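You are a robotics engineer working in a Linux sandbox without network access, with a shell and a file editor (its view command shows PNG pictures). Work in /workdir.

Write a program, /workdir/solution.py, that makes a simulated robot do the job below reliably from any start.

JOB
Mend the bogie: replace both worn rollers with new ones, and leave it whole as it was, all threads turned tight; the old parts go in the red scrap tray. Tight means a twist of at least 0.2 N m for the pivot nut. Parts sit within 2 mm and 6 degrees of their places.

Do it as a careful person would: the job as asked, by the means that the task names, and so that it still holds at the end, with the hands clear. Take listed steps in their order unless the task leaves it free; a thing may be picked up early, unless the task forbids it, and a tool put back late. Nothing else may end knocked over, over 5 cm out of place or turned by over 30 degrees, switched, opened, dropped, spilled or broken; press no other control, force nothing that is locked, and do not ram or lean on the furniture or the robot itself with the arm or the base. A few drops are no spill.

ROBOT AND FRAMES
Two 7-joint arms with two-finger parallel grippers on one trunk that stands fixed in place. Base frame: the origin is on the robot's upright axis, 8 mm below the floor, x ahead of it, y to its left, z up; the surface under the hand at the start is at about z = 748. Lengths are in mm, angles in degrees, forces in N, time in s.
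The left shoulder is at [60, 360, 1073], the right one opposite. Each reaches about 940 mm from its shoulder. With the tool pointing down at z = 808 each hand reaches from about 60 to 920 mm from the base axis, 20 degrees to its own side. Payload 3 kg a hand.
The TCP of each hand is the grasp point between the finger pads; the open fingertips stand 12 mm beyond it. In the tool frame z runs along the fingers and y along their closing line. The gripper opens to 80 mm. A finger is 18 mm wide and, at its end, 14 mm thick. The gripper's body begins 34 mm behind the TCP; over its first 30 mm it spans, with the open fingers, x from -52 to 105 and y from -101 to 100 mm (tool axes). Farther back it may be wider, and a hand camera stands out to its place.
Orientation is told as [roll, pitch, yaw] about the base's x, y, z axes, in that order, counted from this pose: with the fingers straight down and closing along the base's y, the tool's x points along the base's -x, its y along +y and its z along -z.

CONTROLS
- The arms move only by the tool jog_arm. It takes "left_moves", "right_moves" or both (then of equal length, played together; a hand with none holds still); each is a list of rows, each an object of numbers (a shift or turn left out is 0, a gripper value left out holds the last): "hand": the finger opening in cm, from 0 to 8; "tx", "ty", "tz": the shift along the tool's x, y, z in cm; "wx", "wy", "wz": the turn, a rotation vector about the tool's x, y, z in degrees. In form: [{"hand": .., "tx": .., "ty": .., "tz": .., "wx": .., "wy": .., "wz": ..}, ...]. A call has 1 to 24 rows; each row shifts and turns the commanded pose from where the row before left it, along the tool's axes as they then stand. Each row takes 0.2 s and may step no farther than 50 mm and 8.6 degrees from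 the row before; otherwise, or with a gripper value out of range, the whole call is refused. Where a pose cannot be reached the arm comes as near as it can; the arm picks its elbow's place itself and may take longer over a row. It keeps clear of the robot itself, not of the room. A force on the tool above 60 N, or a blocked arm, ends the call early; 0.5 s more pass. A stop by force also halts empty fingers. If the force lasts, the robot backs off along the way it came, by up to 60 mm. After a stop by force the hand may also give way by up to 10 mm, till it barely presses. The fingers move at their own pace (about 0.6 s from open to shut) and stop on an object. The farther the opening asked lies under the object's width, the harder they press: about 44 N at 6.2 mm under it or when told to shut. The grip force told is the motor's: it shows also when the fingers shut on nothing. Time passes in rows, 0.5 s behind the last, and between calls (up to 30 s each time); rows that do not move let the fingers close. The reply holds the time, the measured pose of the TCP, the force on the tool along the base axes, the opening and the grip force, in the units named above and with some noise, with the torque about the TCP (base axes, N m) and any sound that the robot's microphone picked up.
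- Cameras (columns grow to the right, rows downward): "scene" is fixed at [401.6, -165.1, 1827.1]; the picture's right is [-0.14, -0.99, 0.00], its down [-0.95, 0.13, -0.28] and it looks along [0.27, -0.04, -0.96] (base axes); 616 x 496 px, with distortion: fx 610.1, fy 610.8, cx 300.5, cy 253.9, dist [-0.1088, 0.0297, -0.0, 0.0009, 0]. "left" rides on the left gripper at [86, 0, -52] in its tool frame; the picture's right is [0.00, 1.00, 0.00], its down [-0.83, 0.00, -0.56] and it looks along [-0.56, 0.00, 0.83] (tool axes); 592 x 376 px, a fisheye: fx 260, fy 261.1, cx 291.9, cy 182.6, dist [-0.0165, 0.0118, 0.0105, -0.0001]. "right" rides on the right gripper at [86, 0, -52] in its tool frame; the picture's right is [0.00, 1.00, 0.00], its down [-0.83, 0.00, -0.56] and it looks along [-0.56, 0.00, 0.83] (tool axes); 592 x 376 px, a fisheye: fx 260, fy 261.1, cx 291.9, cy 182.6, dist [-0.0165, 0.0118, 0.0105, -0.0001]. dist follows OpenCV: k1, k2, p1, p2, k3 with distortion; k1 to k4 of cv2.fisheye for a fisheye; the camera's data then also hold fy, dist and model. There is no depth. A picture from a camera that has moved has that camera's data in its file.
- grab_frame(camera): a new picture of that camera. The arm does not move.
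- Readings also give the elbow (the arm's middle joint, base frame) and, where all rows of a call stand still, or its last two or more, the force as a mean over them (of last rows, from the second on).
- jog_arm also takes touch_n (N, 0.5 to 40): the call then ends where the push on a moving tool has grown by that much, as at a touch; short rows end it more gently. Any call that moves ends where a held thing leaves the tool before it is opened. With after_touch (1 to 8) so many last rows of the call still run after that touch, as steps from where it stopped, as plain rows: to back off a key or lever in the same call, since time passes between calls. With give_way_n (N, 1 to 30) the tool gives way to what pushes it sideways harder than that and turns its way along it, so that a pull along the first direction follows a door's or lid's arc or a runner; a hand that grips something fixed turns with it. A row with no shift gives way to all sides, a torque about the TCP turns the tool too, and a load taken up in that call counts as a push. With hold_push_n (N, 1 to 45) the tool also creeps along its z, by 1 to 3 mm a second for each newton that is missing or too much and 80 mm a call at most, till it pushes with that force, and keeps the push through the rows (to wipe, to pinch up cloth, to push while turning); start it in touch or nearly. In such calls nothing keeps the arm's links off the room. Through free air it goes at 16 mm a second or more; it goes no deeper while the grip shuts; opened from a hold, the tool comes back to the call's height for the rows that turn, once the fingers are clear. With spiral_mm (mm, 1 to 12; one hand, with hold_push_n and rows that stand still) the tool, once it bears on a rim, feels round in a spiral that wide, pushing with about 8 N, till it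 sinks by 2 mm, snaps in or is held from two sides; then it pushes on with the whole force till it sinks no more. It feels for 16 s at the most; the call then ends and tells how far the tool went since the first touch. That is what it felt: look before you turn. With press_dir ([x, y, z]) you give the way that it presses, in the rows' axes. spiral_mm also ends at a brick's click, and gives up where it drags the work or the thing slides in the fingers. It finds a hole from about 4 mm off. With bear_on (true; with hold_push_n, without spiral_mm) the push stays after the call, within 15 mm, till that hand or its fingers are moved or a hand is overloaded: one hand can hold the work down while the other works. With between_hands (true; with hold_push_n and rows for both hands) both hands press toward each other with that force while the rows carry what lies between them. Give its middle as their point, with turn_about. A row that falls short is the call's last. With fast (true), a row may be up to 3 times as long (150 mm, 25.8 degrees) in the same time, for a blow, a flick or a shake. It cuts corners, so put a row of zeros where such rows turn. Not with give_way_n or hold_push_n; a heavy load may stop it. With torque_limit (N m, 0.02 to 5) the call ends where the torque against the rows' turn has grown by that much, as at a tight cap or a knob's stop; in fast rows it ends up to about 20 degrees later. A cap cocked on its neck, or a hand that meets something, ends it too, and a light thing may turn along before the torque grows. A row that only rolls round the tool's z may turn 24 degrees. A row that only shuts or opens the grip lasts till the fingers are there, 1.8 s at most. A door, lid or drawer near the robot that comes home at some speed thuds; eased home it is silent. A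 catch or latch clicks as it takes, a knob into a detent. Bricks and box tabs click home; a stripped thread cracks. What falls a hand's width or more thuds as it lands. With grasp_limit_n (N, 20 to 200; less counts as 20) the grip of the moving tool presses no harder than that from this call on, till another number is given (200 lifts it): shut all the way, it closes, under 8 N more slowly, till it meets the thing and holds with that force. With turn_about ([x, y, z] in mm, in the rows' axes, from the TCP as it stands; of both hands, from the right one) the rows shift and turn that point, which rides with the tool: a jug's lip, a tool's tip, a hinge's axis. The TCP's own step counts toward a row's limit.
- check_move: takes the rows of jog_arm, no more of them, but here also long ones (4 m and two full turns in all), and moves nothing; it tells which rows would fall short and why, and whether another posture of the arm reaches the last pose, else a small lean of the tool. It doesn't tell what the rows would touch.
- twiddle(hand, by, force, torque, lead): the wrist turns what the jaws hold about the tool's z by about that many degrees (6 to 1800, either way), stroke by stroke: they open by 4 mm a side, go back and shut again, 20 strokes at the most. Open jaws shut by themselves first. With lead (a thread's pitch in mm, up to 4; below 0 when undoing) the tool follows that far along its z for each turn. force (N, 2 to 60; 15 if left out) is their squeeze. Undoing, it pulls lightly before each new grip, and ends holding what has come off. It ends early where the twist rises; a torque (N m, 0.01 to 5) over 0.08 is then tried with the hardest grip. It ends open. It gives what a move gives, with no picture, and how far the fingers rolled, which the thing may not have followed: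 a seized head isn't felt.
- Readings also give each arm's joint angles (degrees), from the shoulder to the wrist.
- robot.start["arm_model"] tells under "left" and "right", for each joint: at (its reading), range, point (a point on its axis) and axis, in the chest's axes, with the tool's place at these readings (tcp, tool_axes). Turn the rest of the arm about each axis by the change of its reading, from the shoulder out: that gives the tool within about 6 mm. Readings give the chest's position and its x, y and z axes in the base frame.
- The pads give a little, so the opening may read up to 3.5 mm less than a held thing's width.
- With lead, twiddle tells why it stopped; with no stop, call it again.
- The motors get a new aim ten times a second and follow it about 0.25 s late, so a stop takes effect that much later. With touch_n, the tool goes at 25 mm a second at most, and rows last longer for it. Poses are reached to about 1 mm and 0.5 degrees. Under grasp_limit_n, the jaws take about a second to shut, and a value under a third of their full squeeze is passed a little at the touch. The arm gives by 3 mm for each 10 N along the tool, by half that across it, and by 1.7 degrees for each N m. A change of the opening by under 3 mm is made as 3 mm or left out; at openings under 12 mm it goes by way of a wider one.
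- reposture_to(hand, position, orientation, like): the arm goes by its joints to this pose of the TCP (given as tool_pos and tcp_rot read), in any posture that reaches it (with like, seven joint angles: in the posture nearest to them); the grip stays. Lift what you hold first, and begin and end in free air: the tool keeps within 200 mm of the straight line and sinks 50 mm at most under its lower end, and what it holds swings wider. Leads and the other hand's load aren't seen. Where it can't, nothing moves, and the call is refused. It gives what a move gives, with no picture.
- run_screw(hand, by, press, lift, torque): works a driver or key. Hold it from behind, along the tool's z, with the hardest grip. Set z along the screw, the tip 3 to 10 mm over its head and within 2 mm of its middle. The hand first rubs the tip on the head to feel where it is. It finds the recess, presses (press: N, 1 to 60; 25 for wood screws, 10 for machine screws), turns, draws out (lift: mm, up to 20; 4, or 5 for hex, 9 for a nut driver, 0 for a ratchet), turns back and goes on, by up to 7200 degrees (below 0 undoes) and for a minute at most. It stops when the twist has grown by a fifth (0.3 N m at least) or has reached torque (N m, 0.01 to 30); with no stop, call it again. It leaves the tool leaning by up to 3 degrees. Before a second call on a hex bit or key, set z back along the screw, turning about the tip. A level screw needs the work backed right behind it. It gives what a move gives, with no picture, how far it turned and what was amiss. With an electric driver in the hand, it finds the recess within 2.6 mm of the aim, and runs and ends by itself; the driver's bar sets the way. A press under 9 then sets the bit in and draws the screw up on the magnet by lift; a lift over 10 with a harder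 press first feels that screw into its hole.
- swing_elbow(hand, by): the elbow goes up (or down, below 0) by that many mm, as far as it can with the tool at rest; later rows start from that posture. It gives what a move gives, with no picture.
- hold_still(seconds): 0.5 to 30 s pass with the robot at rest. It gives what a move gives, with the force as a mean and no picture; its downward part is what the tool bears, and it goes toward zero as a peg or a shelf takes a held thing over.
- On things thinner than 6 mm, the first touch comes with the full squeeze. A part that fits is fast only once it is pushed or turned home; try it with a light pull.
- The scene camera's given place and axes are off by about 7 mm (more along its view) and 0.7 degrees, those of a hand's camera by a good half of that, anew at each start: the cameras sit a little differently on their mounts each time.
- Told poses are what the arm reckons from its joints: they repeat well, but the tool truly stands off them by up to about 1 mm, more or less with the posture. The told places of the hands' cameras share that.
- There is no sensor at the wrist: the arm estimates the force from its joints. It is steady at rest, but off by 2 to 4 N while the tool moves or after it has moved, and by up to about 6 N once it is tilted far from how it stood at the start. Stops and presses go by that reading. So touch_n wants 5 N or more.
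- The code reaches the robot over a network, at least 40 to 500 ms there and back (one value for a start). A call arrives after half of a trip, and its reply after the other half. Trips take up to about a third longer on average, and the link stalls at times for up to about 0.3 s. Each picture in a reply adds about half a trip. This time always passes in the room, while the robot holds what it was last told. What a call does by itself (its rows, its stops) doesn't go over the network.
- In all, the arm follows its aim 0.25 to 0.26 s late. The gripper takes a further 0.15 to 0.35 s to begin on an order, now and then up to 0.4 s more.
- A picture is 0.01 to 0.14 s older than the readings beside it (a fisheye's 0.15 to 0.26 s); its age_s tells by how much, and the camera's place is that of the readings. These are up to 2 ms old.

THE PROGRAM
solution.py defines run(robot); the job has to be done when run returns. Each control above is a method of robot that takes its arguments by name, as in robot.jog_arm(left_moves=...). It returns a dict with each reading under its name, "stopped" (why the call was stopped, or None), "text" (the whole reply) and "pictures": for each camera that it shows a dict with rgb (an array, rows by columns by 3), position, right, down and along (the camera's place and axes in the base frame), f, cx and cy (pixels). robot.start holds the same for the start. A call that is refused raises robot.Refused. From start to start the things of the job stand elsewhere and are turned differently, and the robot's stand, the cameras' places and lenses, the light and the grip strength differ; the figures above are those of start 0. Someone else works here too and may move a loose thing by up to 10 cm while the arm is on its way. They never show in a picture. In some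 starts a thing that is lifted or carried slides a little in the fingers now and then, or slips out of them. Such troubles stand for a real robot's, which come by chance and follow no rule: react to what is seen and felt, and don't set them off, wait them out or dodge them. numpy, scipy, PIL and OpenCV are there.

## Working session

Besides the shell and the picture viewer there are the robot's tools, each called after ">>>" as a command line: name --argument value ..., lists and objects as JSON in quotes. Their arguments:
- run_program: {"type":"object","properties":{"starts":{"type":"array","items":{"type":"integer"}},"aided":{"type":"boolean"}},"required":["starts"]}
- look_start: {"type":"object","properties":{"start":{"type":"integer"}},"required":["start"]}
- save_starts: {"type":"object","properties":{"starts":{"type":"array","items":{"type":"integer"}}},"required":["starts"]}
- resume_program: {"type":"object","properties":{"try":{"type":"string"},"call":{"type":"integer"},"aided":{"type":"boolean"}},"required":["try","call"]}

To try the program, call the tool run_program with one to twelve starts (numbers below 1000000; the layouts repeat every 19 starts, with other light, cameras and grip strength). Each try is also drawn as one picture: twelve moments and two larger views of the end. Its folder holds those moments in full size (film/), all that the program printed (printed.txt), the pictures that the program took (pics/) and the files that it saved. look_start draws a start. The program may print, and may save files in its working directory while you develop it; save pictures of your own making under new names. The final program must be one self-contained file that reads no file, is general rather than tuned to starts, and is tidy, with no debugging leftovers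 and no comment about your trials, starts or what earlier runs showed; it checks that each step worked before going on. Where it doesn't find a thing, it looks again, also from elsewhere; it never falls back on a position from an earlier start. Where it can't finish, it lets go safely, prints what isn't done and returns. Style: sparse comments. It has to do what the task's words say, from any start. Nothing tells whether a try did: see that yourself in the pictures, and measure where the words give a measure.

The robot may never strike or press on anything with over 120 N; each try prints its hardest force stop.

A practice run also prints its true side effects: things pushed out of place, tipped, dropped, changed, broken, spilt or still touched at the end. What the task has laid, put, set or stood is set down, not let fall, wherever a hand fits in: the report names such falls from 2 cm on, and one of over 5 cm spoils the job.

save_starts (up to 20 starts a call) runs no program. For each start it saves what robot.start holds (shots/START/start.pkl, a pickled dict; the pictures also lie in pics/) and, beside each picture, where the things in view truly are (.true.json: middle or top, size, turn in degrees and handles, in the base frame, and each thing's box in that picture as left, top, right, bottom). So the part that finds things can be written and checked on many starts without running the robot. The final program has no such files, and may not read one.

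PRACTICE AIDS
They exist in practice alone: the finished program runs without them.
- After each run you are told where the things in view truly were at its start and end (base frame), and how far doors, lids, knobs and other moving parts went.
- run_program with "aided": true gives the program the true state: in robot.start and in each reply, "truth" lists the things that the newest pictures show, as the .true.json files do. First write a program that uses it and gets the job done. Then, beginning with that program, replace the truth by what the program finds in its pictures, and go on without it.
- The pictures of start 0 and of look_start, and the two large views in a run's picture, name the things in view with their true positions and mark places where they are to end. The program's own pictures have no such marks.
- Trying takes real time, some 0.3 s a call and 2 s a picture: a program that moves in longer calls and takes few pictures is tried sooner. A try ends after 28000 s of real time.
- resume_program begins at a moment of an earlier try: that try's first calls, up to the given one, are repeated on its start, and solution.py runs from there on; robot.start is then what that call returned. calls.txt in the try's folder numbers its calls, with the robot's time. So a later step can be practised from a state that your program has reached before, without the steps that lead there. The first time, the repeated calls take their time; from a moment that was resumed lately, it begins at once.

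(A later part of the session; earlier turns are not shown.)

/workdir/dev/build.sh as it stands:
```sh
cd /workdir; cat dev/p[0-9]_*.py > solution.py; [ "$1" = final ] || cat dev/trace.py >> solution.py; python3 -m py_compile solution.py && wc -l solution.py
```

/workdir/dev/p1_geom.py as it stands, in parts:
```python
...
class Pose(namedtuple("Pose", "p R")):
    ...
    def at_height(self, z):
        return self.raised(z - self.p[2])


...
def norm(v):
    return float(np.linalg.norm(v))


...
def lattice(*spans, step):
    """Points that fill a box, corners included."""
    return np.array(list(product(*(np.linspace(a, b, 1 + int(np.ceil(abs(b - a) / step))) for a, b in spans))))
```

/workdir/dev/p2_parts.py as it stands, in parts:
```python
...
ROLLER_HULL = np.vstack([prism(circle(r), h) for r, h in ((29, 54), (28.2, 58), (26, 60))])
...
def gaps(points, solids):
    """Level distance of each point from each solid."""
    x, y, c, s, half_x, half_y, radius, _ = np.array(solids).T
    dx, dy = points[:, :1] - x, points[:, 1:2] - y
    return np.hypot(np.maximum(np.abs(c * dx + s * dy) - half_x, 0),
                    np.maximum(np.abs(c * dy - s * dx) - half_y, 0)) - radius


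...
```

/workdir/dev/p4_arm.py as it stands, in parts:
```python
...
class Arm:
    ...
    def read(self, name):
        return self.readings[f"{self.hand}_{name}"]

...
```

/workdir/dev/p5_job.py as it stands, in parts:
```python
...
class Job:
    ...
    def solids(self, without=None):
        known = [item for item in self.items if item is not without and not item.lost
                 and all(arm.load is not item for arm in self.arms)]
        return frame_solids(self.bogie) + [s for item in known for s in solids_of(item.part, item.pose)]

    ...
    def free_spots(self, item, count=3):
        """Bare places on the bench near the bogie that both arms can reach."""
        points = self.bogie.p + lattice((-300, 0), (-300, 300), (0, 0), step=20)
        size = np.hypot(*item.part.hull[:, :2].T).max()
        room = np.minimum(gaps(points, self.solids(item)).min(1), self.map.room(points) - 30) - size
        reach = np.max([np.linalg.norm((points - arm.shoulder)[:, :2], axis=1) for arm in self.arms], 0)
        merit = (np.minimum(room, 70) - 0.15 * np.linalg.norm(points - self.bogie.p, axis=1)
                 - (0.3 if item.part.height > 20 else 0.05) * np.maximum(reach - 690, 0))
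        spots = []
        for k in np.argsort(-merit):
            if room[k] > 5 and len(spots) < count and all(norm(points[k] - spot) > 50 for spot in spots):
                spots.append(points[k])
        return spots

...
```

```bash
cd /workdir; sed -n 421,900p dev/p5_job.py; cat dev/trace.py dev/lib.py dev/util.py dev/plan_test.py
```

```text
        """Looks at the nut on the stud and returns its gap above the side plate."""
        arm, stud = self.main, self.bogie.raised(PLATE_TOP + NUT.height / 2)
        for swing in (-90, -30, -130):
            facing = bearing(stud.R[:, 0]) - 90
            self.travel(arm, Pose(stud.p + UP * 58, aim(facing + swing * arm.side)), 50, within=1.9)
            views = [arm.look()]
            fits = [fit(NUT, Pose(stud.p + UP * gap, spin(yaw)), views, [0.3, 0.3, 3, 0, 0, 10], spans=(4, 3, 3))
                    for gap in range(0, 16, 3) for yaw in range(0, 60, 12)]
            pose = max(fits, key=lambda pose: agreement(NUT, pose, views))
            pose = fit(NUT, pose, views, [0.3, 0.3, 3, 0, 0, 10], spans=(3, 3, 3, 3))
            if agreement(NUT, pose, views) > 0.62:
                self.nut.pose = stud.at_height(max(pose.p[2], stud.p[2]))._replace(R=pose.R)
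                return pose.p[2] - stud.p[2]
        self.nut.lost = True
        raise Trouble("the nut is not seen on the stud")

    def straddle_nut(self, above=1.0):
        """Sets the open jaws round the flats of the nut on the stud."""
        arm = self.main
        grip = min(grips(self.nut), key=lambda grip: abs(arm.roll(grip))).raised(above)
        arm.move(grip.raised(25), opening=44, within=1.5)
        arm.creep(grip)
        if not arm.is_at(grip, 3):
            raise Trouble("the fingers do not get round the nut")
        if apart(arm.pose, grip) > 0.6:
            arm.move(grip, within=0.8)

    def unscrew(self):
        arm = self.main
        for _ in range(8):
            self.see_nut()
            self.straddle_nut()
            stopped = arm.call("twiddle", hand=arm.hand, by=-1800, force=45, lead=-2)
            if stopped and "come off" in stopped:
                arm.jaws(0)
                if 21 < arm.opening < 30:
                    self.nut.pose = Pose(arm.pose.p - UP * 8.5, spin(yaw_of(arm.pose.R) + 30 * (arm.opening > 26.5)))
                    self.lift(arm, self.nut)
                    return arm
            arm.jaws(44)
            arm.rise(arm.pose.p[2] + 30)
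        raise Trouble("the nut does not come off")

    def nut_holds(self):
        """Turns the nut with the hardest grip; a tight one stays, and its corners spread the jaws."""
        arm = self.main
        self.straddle_nut(0)
        arm.jaws(0)
        on_flats = arm.opening
        arm.jog([{"wz": 2.0}] * 10 + [STILL] * 2)
        spread = arm.opening - on_flats
        arm.jaws(44)
        arm.rise(arm.pose.p[2] + 30)
        return spread > 1.2

    def tighten(self):
        arm = self.main
        for _ in range(10):
            try:
                self.transfer(self.nut, self.onto_bogie(self.nut))
                gap = self.see_nut()
                if gap < 1.5 and self.nut_holds():
                    return
                if gap < 1.5:
                    self.see_nut()
                self.straddle_nut(2.5 if gap < 7 else 1.0)
                arm.call("twiddle", hand=arm.hand, by=1800, force=25, lead=2, torque=0.4)
                arm.jaws(44)
                arm.rise(arm.pose.p[2] + 30)
            except Trouble:
                self.recover()
        raise Trouble("the nut does not get tight")

    # The job

    def steps(self):
        def each(items, goal):
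            for item in items():
                self.transfer(item, goal(item))

        return [
            ("find the bogie and the parts", self.survey),
            ("take off the nut and the side plate", lambda: each(lambda: (self.nut, self.plate), self.on_bench)),
            ("put the worn rollers in the tray", lambda: each(lambda: self.worn, self.into_tray)),
            ("fit the new rollers and the side plate", lambda: each(lambda: (*self.new, self.plate), self.onto_bogie)),
            ("fit the nut and turn it tight", self.tighten),
        ]

    def withdraw(self):
        for arm in self.arms:
            try:
                if arm.load:
                    self.put(arm, [self.on_bench(arm.load), self.on_bench(arm.load, upright=False)])
                self.park(arm)
            except Trouble as trouble:
                print(f"The {arm.hand} arm could not withdraw: {trouble}")


def run(robot):
    job = Job(robot)
    steps = job.steps()
    try:
        while steps:
            steps[0][1]()
            steps.pop(0)
        print("The bogie is mended.")
    except Trouble as trouble:
        print(f"Stopped because {trouble}. Not done: {'; '.join(name for name, _ in steps)}.")
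    job.withdraw()


# ---- development tracing (not part of the final program)
import pickle as _pk, traceback as _tb, time as _time
_LOG=[]; _TXT=open('trace.txt','w'); _S={'n':0,'truth':{},'t':0,'views':0}
def _say(*a):
    print(*a,file=_TXT); _TXT.flush()
def _f(v,d=1): return '['+' '.join('%.*f'%(d,x) for x in v)+']'
def _P(p): return '%s y%.1f l%.1f'%(_f(p.p),bearing(p.R[:,0]),lean(p.R))
class _Proxy:
    def __init__(s,r): s.r=r; s.start=r.start; s.Refused=r.Refused
    def __getattr__(s,name):
        def f(**k):
            o=getattr(s.r,name)(**k); _S['n']+=1
            _LOG.append((name,k,{a:b for a,b in o.items() if a not in('scene','left','right')}))
            if name=='grab_frame':
                _S['views']+=1; tr=o.get('truth') or []
                _S['truth']=tr
                _say('%d   pic#%d %s'%(_S['n'],_S['views']-1,k['camera']),'; '.join('%s %s y%.0f t%.0f'%(t['name'],_f(t['centre'],0),t['yaw'],t['tilt']) for t in tr if 'centre' in t and _S.get((t['name'],tuple(t['centre'])))is None))
                for t in tr:
                    if 'centre' in t: _S[(t['name'],tuple(t['centre']))]=1
            elif 'left_tool_pos' in o:
                h=k.get('hand') or ('left' if 'left_moves' in k else 'right'); _S['t']=o['t']
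                _say('%d   %s t%.0f %s %s %s w%.1f F%s q%s %s %s'%(_S['n'],name,o['t'],h[0],_f(o[h+'_tool_pos']),_f(o[h+'_tcp_rot']),o[h+'_gripper_width'],_f(o[h+'_force'],0),_f(o[h+'_joint angles'],0),
                     {a:b for a,b in k.items() if not a.endswith('moves') and a not in('hand','press_dir')} or '',('STOP '+o['stopped'][:150] if o['stopped'] else '')+(' rolled %s'%o['fingers rolled'] if 'fingers rolled' in o else '')))
            return o
        return f
def _err(part,pose):
    nm={'scrap tray':'red steel tray'}.get(part.name,part.name); c=[t for t in _S['truth'] if t['name']==nm and 'centre' in t]
    if not c: return ''
    t=min(c,key=lambda t:norm(pose.p-t['centre']))
    return 'ERR %s dy%.1f tilt%.0f'%(_f(pose.p-t['centre']),wrap(bearing(pose.R[:,0])-t['yaw'],60 if part is NUT else 180) if part.name in('pivot nut','side plate','scrap tray') else 0,t['tilt'])
def _wrap(cls,name,after=None):
    g=getattr(cls,name)
    def f(self,*a,**k):
        if after is None: _say('>>',name,' '.join(x.part.name for x in a if isinstance(x,Item)))
        try: r=g(self,*a,**k)
        except Trouble as e:
            if not getattr(e,'told',0): e.told=1; _say('!! TROUBLE in',name,':',e); print('t%.0f TROUBLE'%_S['t'],name,str(e)[:150])
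            raise
        if after: _say('--',name,after(self,r,*a,**k))
        return r
    setattr(cls,name,f)
_ag=agreement
_LAST={}
_look=Arm.look
def _l(self):
    v=_look(self); _LAST['v']=v; return v
Arm.look=_l
for _n in ('survey','transfer','pick','put','find','comb_bench','unscrew','tighten','recover','withdraw'): _wrap(Job,_n)
def _q(part,pose,views): return '%s ag%.2f co%.2f %s'%(_P(pose),_ag(part,pose,views),contrast(part,pose,views)[0],_err(part,pose))
_wrap(Job,'follow',lambda s,r,i,v:'%s %s %s'%(i.part.name,r,_q(i.part,i.pose,[v])))
_wrap(Job,'recognise',lambda s,r,i,v,*a:'%s %s seated=%s %s'%(i.part.name,r,i.seated,_q(i.part,i.pose,v)))
_wrap(Job,'sits_at',lambda s,r,p,seat,v:'%s %s %s'%(p.name,r,_q(p,fit(p,seat,v,[1,1,3,0,0,3]),v)))
_wrap(Job,'check_grip',lambda s,r,a:'held %s %s | %s'%(_f(a.held.p),_f(rotvec(a.held.R)),_q(a.load.part,a.pose@a.held,[r])))
_wrap(Job,'see_nut',lambda s,r:'gap %.1f %s'%(r,_q(NUT,s.nut.pose,[_LAST['v']])))
_wrap(Job,'nut_holds',lambda s,r:str(r))
_wrap(Job,'measure_bogie',lambda s,r,p:'%s mounts %s %s'%(r and _q(PLATE,s.bogie.raised(104),r[:5]),_f(s.arms[0].mount,2),_f(s.arms[1].mount,2))+(' helper ag %.2f'%_ag(PLATE,s.bogie.raised(104),r[5:]) if r else ''))
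_wrap(Job,'best_grip',lambda s,r,i,p:r and '%s %s yaw %.0f tilt %.0f'%(r[0].hand,_f(r[1].p),yaw_of(r[1].R),lean(r[1].R)))
_run=run; _init=Job.__init__
def _i(self,r): _init(self,r); _S['job']=self
Job.__init__=_i
def run(robot):
    try: _run(_Proxy(robot))
    except Exception: _say(_tb.format_exc()); raise
    finally:
        j=_S['job']; _pk.dump(_LOG,open('log.pkl','wb'))
        _pk.dump(dict(mounts={a.hand:a.mount for a in j.arms},bogie=j.bogie and tuple(j.bogie)),open('state.pkl','wb'))
import glob
for f in sorted(glob.glob('/workdir/dev/p[0-9]_*.py'))+['/workdir/dev/util.py']: exec(compile(open(f).read(),f,'exec'))
import pickle,json,glob,time
def draw(view,items,sc=2,mask=False):
    im=np.ascontiguousarray(view.lens['rgb'][:,:,::-1]).copy()
    im=np.clip(im*(120/np.median(im)),0,255).astype(np.uint8)
    if mask: im[view.open==0]=im[view.open==0]//2+np.array([60,0,60],np.uint8)
    im=cv2.resize(im,None,fx=sc,fy=sc,interpolation=cv2.INTER_CUBIC)
    for part,pose in items:
        P,n=contour(part,pose,view); uv=(view.project(pose.place(P))+0.5)*sc-0.5
        for u in uv: cv2.circle(im,tuple(int(round(x)) for x in u),1 if sc>1 else 0,(0,255,0),-1)
    return im
def crop(im,view,p,w,h,sc=2):
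    u,v=(view.project(p)*sc).astype(int); u=np.clip(u,w//2,im.shape[1]-w//2); v=np.clip(v,h//2,im.shape[0]-h//2)
    return im[v-h//2:v+h//2,u-w//2:u+w//2].copy()
def label(im,t):
    cv2.putText(im,t,(3,14),0,0.5,(0,0,0),3); cv2.putText(im,t,(3,14),0,0.5,(0,255,255),1); return im
def sheet(ims,cols,path='v/a.png'):
    ims=list(ims)
    while len(ims)%cols: ims.append(ims[0]*0)
    cv2.imwrite(path,np.vstack([np.hstack(ims[k:k+cols]) for k in range(0,len(ims),cols)]))
def pics(run):
    L=pickle.load(open(run+'/log.pkl','rb')); out=[]; last=None
    for n,k,o in L:
        if n=='grab_frame': out.append((k['camera'],o['pictures'][k['camera']],o.get('truth'),last))
        elif 'left_tool_pos' in o: last=o
    return out
def truths(ps,name):
    T={}
    for p in ps:
        for t in p[2]:
            if t['name']==name: T[tuple(t.get('centre',t.get('top')))]=t
    return list(T.values())
def tool(last,h): return Pose(np.array(last[h+'_tool_pos']),Rotation.from_euler('xyz',last[h+'_tcp_rot'],degrees=True).as_matrix()@FINGERS_DOWN)
def mkview(p,M):
    if p[0]=='scene': return View(p[1],M[p[0]])
    t=tool(p[3],p[0])
    return View(p[1],M[p[0]],[t.place(lattice(*box,step=200)) for box in HAND_BAR+finger_boxes(p[3][p[0]+'_gripper_width'])])
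np.set_printoptions(precision=2,suppress=True,linewidth=200)
from lib import *
class R: pass
class Wall:
    def __init__(s,b,x): s.b=b; s.x=x
    def room(s,p): return np.minimum(s.x-p[...,0],p[...,0]-(s.b[0]-290))
for k in range(19):
    st=pickle.load(open(f'shots/{k}/start.pkl','rb')); al={}
    for f in glob.glob(f'shots/{k}/pics/*.true.json'):
        for t in json.load(open(f))['things']:
            if 'centre' in t: al[(t['name'],tuple(t['centre']))]=t
    g=lambda n:[Pose(np.array(t['centre']),spin(t['yaw'])) for t in al.values() if t['name']==n]
    r=R(); r.start=st; j=Job(r); pl=g('side plate')[0]; pl=Pose(pl.p,spin(wrap(bearing(pl.R[:,0])-90,180)+90)); j.bench=pl.p[2]-104; j.bogie=pl.at_height(j.bench)
    q=(g('red steel tray') or [j.bogie@Pose(vec(-220,0,18),np.eye(3))])+(g('new roller')+[j.bogie@Pose(vec(300,30,30),np.eye(3))])[:2]
    def rec(item,*a): item.pose=q.pop(0); return True
    j.recognise=rec; BenchMap=lambda *a:Wall(pl.p,max(pl.p[0]+130,max(p.p[0] for p in g('new roller'))+50))
    import lib; lib.BenchMap=BenchMap
    j.take_stock([]); out=[]; t0=time.time()
    j.nut.seated=False; j.nut.pose=Pose(j.free_spots(j.nut)[0]+UP*7.5,np.eye(3)); out.append('nut@%s'%(j.nut.pose.p-pl.p)[:2].round())
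    for item,mk in [(j.plate,j.on_bench)]+[(w,j.into_tray) for w in j.worn]+[(w,j.onto_bogie) for w in j.new+[j.plate,j.nut]]:
        goal=mk(item)
        for n in range(3):
            for gi,gl in enumerate([goal,j.on_bench(item)]):
                b=j.best_grip(item,gl.poses())
                if b: break
            if not b: out.append('FAIL '+item.part.name); break
            arm,grip=b; held=grip.inverse()@item.pose; e0=j.effort(arm,grip,hand_points(opening_for(item.part)),j.solids(item)); e,p=j.best_place(arm,item,held,gl.poses())
            out.append('%s:%s%s t%.0f y%.0f>%.0f (%.0f,%.0f)'%(item.part.name[:4],arm.hand[0],'*' if gi else '',lean(grip.R),wrap(yaw_of(grip.R)),wrap(yaw_of((p@held.inverse()).R)),e0,e))
            item.pose=p; item.seated=bool(gl.entry)
            if gi==0: break
    print(k,' | '.join(out),'%.1fs'%(time.time()-t0))
```

View /workdir/start0/pics/000_scene.png

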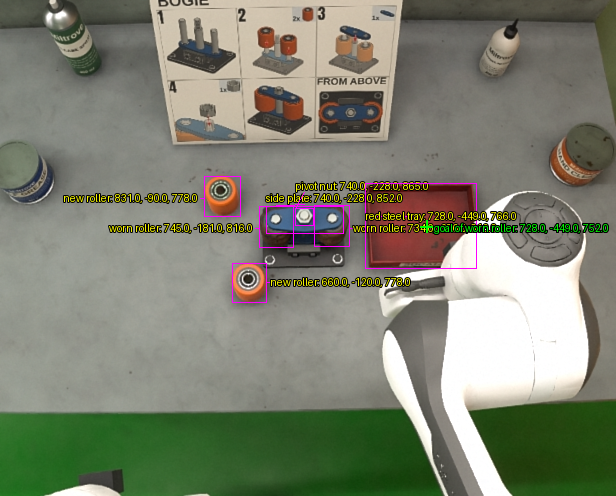

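```bash
cd /workdir; python3 - <<'E'
s=open('dev/p5_job.py').read()
old=s[s.index('        """Bare places on the bench near the bogie that both arms can reach."""'):s.index('        spots = []\n        for k in np.argsort(-merit)')]
new='''        """Bare places on the bench near the bogie; a roller's should suit both arms."""
        points = self.bogie.p + lattice((-300, 0), (-300, 300), (0, 0), step=20)
        size = np.hypot(*item.part.hull[:, :2].T).max()
        room = np.minimum(gaps(points, self.solids(item)).min(1), self.map.room(points) - 30) - size
        arms = self.arms if item.part.hull is ROLLER_HULL else [self.main]
        reach = np.max([np.linalg.norm((points - arm.shoulder)[:, :2], axis=1) for arm in arms], 0)
        merit = (np.minimum(room, 70) - 0.15 * np.linalg.norm(points - self.bogie.p, axis=1)
                 - np.maximum(reach - 700, 0) / len(arms) ** 2)
'''
s=s.replace(old,new)
open('dev/p5_job.py','w').write(s)
t=open('dev/plan_test.py').read()
t=t.replace("j.bogie=pl.at_height(j.bench)\n","j.bogie=pl.at_height(j.bench); j.main=min(j.arms,key=lambda a:norm(a.shoulder-pl.p))\n")
open('dev/plan_test.py','w').write(t)
E
python3 dev/plan_test.py; sh dev/build.sh
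```

```text
0 nut@[-160.    0.] | side:r t0 y83>60 (0,0) | worn:r t0 y-75>0 (1,1) | worn:r t0 y60>30 (0,1) | new :r t0 y15>67 (0,0) | new :r t10 y15>59 (4,1) | side:r t0 y60>83 (0,0) | pivo:r t0 y60>23 (0,0) 0.4s
1 nut@[-140.  -60.] | side:l t0 y-85>-60 (0,0) | worn:r t10 y60>75 (3,2) | worn:l t25 y-60>-60 (2,4) | new :l t0 y-30>-66 (0,2) | new :l t10 y-30>-49 (1,1) | side:l t0 y-60>-85 (0,0) | pivo:l t0 y-60>-25 (0,0) 0.9s
2 nut@[-140.   40.] | side:r t0 y84>60 (3,0) | worn:r t10 y60>-60 (1,2) | worn:r t10 y75>60 (4,1) | new :l t10 y-45>-60 (1,3) | new :l* t10 y-15>-64 (1,1) | new :r t10 y90>54 (1,1) | side:r t0 y60>84 (0,3) | pivo:r t0 y60>24 (0,3) 1.2s
3 nut@[-40. 160.] | side:l t0 y-84>-60 (2,0) | worn:r t25 y60>60 (3,3) | worn:l* t10 y-60>-36 (1,1) | worn:r t0 y60>36 (0,3) | new :l t10 y-60>-54 (1,1) | new :l t10 y-15>-70 (1,3) | side:l t0 y-60>-84 (0,2) | pivo:l t0 y-60>-24 (0,2) 1.2s
4 nut@[-140.   40.] | side:r t0 y84>30 (0,0) | worn:r t10 y60>60 (1,1) | worn:r t0 y75>30 (0,1) | new :r t0 y60>64 (0,0) | new :l* t10 y-15>-43 (1,1) | new :r t0 y60>-81 (0,2) | side:r t0 y30>84 (0,0) | pivo:r t0 y60>24 (0,0) 0.7s
5 nut@[-160.    0.] | side:r t0 y87>60 (2,0) | worn:r t10 y60>60 (1,1) | worn:r t10 y75>-60 (4,2) | new :l t10 y-15>-64 (2,2) | new :l* t0 y-30>-50 (0,0) | new :r t25 y60>57 (5,2) | side:r t0 y60>87 (0,2) | pivo:r t0 y60>27 (0,2) 0.9s
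6 nut@[-140.  -60.] | side:l t0 y-86>-60 (1,0) | worn:r t10 y60>60 (1,1) | worn:l* t0 y75>-49 (2,0) | worn:r t0 y45>34 (0,1) | new :l t0 y-30>75 (0,2) | new :l t0 y-30>-76 (0,2) | side:l t0 y-60>-86 (0,1) | pivo:l t0 y-60>-26 (0,1) 0.9s
7 nut@[-160.    0.] | side:l t0 y-87>-30 (1,0) | worn:r t10 y60>60 (3,1) | worn:l* t0 y75>-48 (2,0) | worn:r t0 y60>33 (1,1) | new :l t10 y-15>-55 (2,1) | new :l t0 y-15>-72 (0,3) | side:l t0 y-30>-87 (0,1) | pivo:l t0 y-60>-27 (0,1) 1.1s
8 nut@[-160.  -40.] | side:r t0 y87>30 (1,0) | worn:r t10 y60>60 (1,1) | worn:r t0 y75>30 (2,1) | new :l t25 y-30>-64 (2,4) | new :r t0 y45>-65 (0,2) | side:r t0 y30>87 (0,1) | pivo:r t0 y60>27 (0,1) 0.7s
9 nut@[-160.  -20.] | side:r t0 y90>30 (1,0) | worn:r t10 y60>60 (1,1) | worn:r t0 y75>30 (2,1) | new :l t25 y-15>-61 (3,4) | new :r t0 y30>-73 (0,1) | side:r t0 y30>90 (0,1) | pivo:r t0 y60>30 (0,1) 0.5s
10 nut@[-160.  120.] | side:r t0 y84>30 (3,1) | worn:r t10 y60>-60 (1,2) | worn:r t10 y75>60 (4,1) | new :r t10 y45>50 (1,1) | new :l t25 y-45>-67 (2,5) | side:r t0 y30>84 (1,3) | pivo:r t0 y60>24 (0,3) 0.9s
11 nut@[-160.    0.] | side:r t0 y86>60 (0,0) | worn:r t10 y60>60 (1,1) | worn:r t0 y75>30 (1,1) | new :r t0 y30>77 (0,1) | new :l* t0 y-30>-65 (0,0) | new :r t0 y45>-79 (0,2) | side:r t0 y60>86 (0,0) | pivo:r t0 y60>26 (0,0) 0.9s
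12 nut@[-160.    0.] | side:r t0 y93>60 (2,0) | worn:r t10 y60>60 (1,1) | worn:r t10 y75>75 (3,2) | new :l t10 y-45>-61 (1,2) | new :l* t0 y-15>-39 (0,0) | new :r t25 y60>63 (4,2) | side:r t0 y60>93 (0,2) | pivo:r t0 y60>33 (0,2) 0.9s
13 nut@[-140.   40.] | side:r t0 y83>30 (0,0) | worn:r t10 y60>60 (1,1) | worn:r t0 y75>30 (2,1) | new :r t38 y0>55 (15,4) | new :l t25 y-30>-59 (2,4) | side:r t0 y30>83 (0,0) | pivo:r t0 y60>23 (0,1) 0.6s
14 nut@[-160.  -40.] | side:r t0 y86>60 (0,0) | worn:r t0 y-75>15 (2,1) | worn:r t0 y75>30 (2,1) | new :l t25 y-30>-68 (4,3) | new :r t0 y45>-79 (0,2) | side:r t0 y60>86 (0,0) | pivo:r t0 y60>26 (0,0) 0.6s
15 nut@[-160.    0.] | side:r t0 y89>30 (2,0) | worn:r t10 y60>60 (1,1) | worn:r t0 y75>30 (3,1) | new :l t25 y-45>-54 (2,3) | new :r t10 y45>54 (3,1) | side:r t0 y30>89 (0,2) | pivo:r t0 y60>29 (0,2) 0.6s
16 nut@[-140.   60.] | side:r t0 y85>60 (1,0) | worn:r t0 y-75>15 (1,1) | worn:r t0 y75>30 (2,1) | new :l t25 y-30>-51 (2,7) | new :r t25 y30>63 (5,2) | side:r t0 y60>85 (0,1) | pivo:r t0 y60>25 (0,1) 0.5s
17 nut@[-160.    0.] | side:r t0 y89>60 (2,0) | worn:r t10 y60>60 (1,1) | worn:r t0 y75>30 (3,1) | new :l t25 y-15>-71 (5,2) | new :l t10 y-30>-75 (1,4) | side:r t0 y60>89 (0,2) | pivo:r t0 y60>29 (0,2) 0.7s
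18 nut@[-140.   60.] | side:r t0 y85>30 (0,0) | worn:r t0 y-75>15 (1,1) | worn:r t0 y75>30 (0,1) | new :r t10 y45>55 (1,1) | new :r t38 y30>-62 (6,5) | side:r t0 y30>85 (0,0) | pivo:r t0 y60>25 (0,0) 0.4s
1188 solution.py
```

>>> run_program --starts '[0,1]' --aided true

```text
start 0: the program ran to its end; ended at 490 s after 202 calls; force stops 0; side effects: none; picture: runs/011_start0/film.png
truly, at the start (base frame, mm): side plate middle [740.0, -228.0, 852.0], turned -97.0 degrees; new roller middle [660.0, -120.0, 778.0], turned -164.0 degrees; new roller middle [831.0, -90.0, 778.0], turned -111.0 degrees; pivot nut middle [740.0, -228.0, 865.0], turned -97.0 degrees; worn roller middle [745.0, -181.0, 816.0], turned -97.0 degrees; worn roller middle [734.0, -276.0, 816.0], turned -97.0 degrees; red scrap tray top [728.0, -449.0, 752.0], turned -97.0 degrees; red steel tray middle [728.0, -449.0, 766.0], turned -97.0 degrees
truly, at the end (base frame, mm): side plate middle [740.0, -228.0, 852.0], turned -97.0 degrees; new roller middle [746.0, -181.0, 816.0], turned -121.0 degrees; new roller middle [734.0, -276.0, 816.0], turned -82.0 degrees; pivot nut middle [578.0, -289.0, 756.0], turned -150.0 degrees; worn roller middle [721.0, -500.0, 782.0], turned -142.0 degrees; worn roller middle [758.0, -400.0, 782.0], turned -38.0 degrees; red scrap tray top [728.0, -449.0, 752.0], turned -97.0 degrees; red steel tray middle [728.0, -449.0, 766.0], turned -97.0 degrees
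t485 TROUBLE pick no hand can get at the pivot nut
t485 TROUBLE recover jog_arm was refused: 8.02 is not a number from 0 to 8
t485 TROUBLE recover jog_arm was refused: 8.02 is not a number from 0 to 8
Stopped because jog_arm was refused: 8.02 is not a number from 0 to 8. Not done: fit the nut and turn it tight.

start 1: the program ran to its end; ended at 692 s after 542 calls; force stops 0; side effects: none; picture: runs/011_start1/film.png
truly, at the start (base frame, mm): side plate middle [756.0, 94.0, 842.0], turned -85.0 degrees; new roller middle [646.0, 251.0, 768.0], turned -109.0 degrees; new roller middle [800.0, 271.0, 768.0], turned 84.0 degrees; pivot nut middle [756.0, 94.0, 854.0], turned -85.0 degrees; worn roller middle [752.0, 142.0, 806.0], turned -85.0 degrees; worn roller middle [761.0, 46.0, 806.0], turned -85.0 degrees; red scrap tray top [792.0, -124.0, 742.0], turned -85.0 degrees
truly, at the end (base frame, mm): side plate middle [757.0, 94.0, 842.0], turned -85.0 degrees; new roller middle [752.0, 142.0, 806.0], turned -15.0 degrees; new roller middle [761.0, 46.0, 806.0], turned 0.0 degrees; pivot nut middle [618.0, -25.0, 745.0], turned 121.0 degrees; worn roller middle [788.0, -74.0, 772.0], turned -85.0 degrees; worn roller middle [795.0, -173.0, 772.0], turned -114.0 degrees; red scrap tray top [792.0, -124.0, 742.0], turned -85.0 degrees
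ivot nut
t612 TROUBLE pick no hand can get at the pivot nut
t614 TROUBLE pick no hand can get at the pivot nut
t616 TROUBLE pick no hand can get at the pivot nut
t618 TROUBLE pick no hand can get at the pivot nut
t620 TROUBLE pick no hand can get at the pivot nut
t622 TROUBLE pick no hand can get at the pivot nut
t624 TROUBLE pick no hand can get at the pivot nut
t625 TROUBLE pick no hand can get at the pivot nut
t627 TROUBLE transfer the pivot nut could not be brought to its place (no hand can get at the pivot nut)
t629 TROUBLE pick no hand can get at the pivot nut
t630 TROUBLE pick no hand can get at the pivot nut
t632 TROUBLE pick no hand can get at the pivot nut
t634 TROUBLE pick no hand can get at the pivot nut
t636 TROUBLE pick no hand can get at the pivot nut
t638 TROUBLE pick no hand can get at the pivot nut
t640 TROUBLE pick no hand can get at the pivot nut
t641 TROUBLE pick no hand can get at the pivot nut
t643 TROUBLE pick no hand can get at the pivot nut
t645 TROUBLE pick no hand can get at the pivot nut
t647 TROUBLE transfer the pivot nut could not be brought to its place (no hand can get at the pivot nut)
t648 TROUBLE pick no hand can get at the pivot nut
t650 TROUBLE pick no hand can get at the pivot nut
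t652 TROUBLE pick no hand can get at the pivot nut
t654 TROUBLE pick no hand can get at the pivot nut
t656 TROUBLE pick no hand can get at the pivot nut
t657 TROUBLE pick no hand can get at the pivot nut
t659 TROUBLE pick no hand can get at the pivot nut
t661 TROUBLE pick no hand can get at the pivot nut
t663 TROUBLE pick no hand can get at the pivot nut
t665 TROUBLE pick no hand can get at the pivot nut
t666 TROUBLE transfer the pivot nut could not be brought to its place (no hand can get at the pivot nut)
t668 TROUBLE pick no hand can get at the pivot nut
t670 TROUBLE pick no hand can get at the pivot nut
t672 TROUBLE pick no hand can get at the pivot nut
t673 TROUBLE pick no hand can get at the pivot nut
t675 TROUBLE pick no hand can get at the pivot nut
t677 TROUBLE pick no hand can get at the pivot nut
t679 TROUBLE pick no hand can get at the pivot nut
t681 TROUBLE pick no hand can get at the pivot nut
t682 TROUBLE pick no hand can get at the pivot nut
t684 TROUBLE pick no hand can get at the pivot nut
t686 TROUBLE transfer the pivot nut could not be brought to its place (no hand can get at the pivot nut)
t688 TROUBLE tighten the nut does not get tight
Stopped because the nut does not get tight. Not done: fit the nut and turn it tight.
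```

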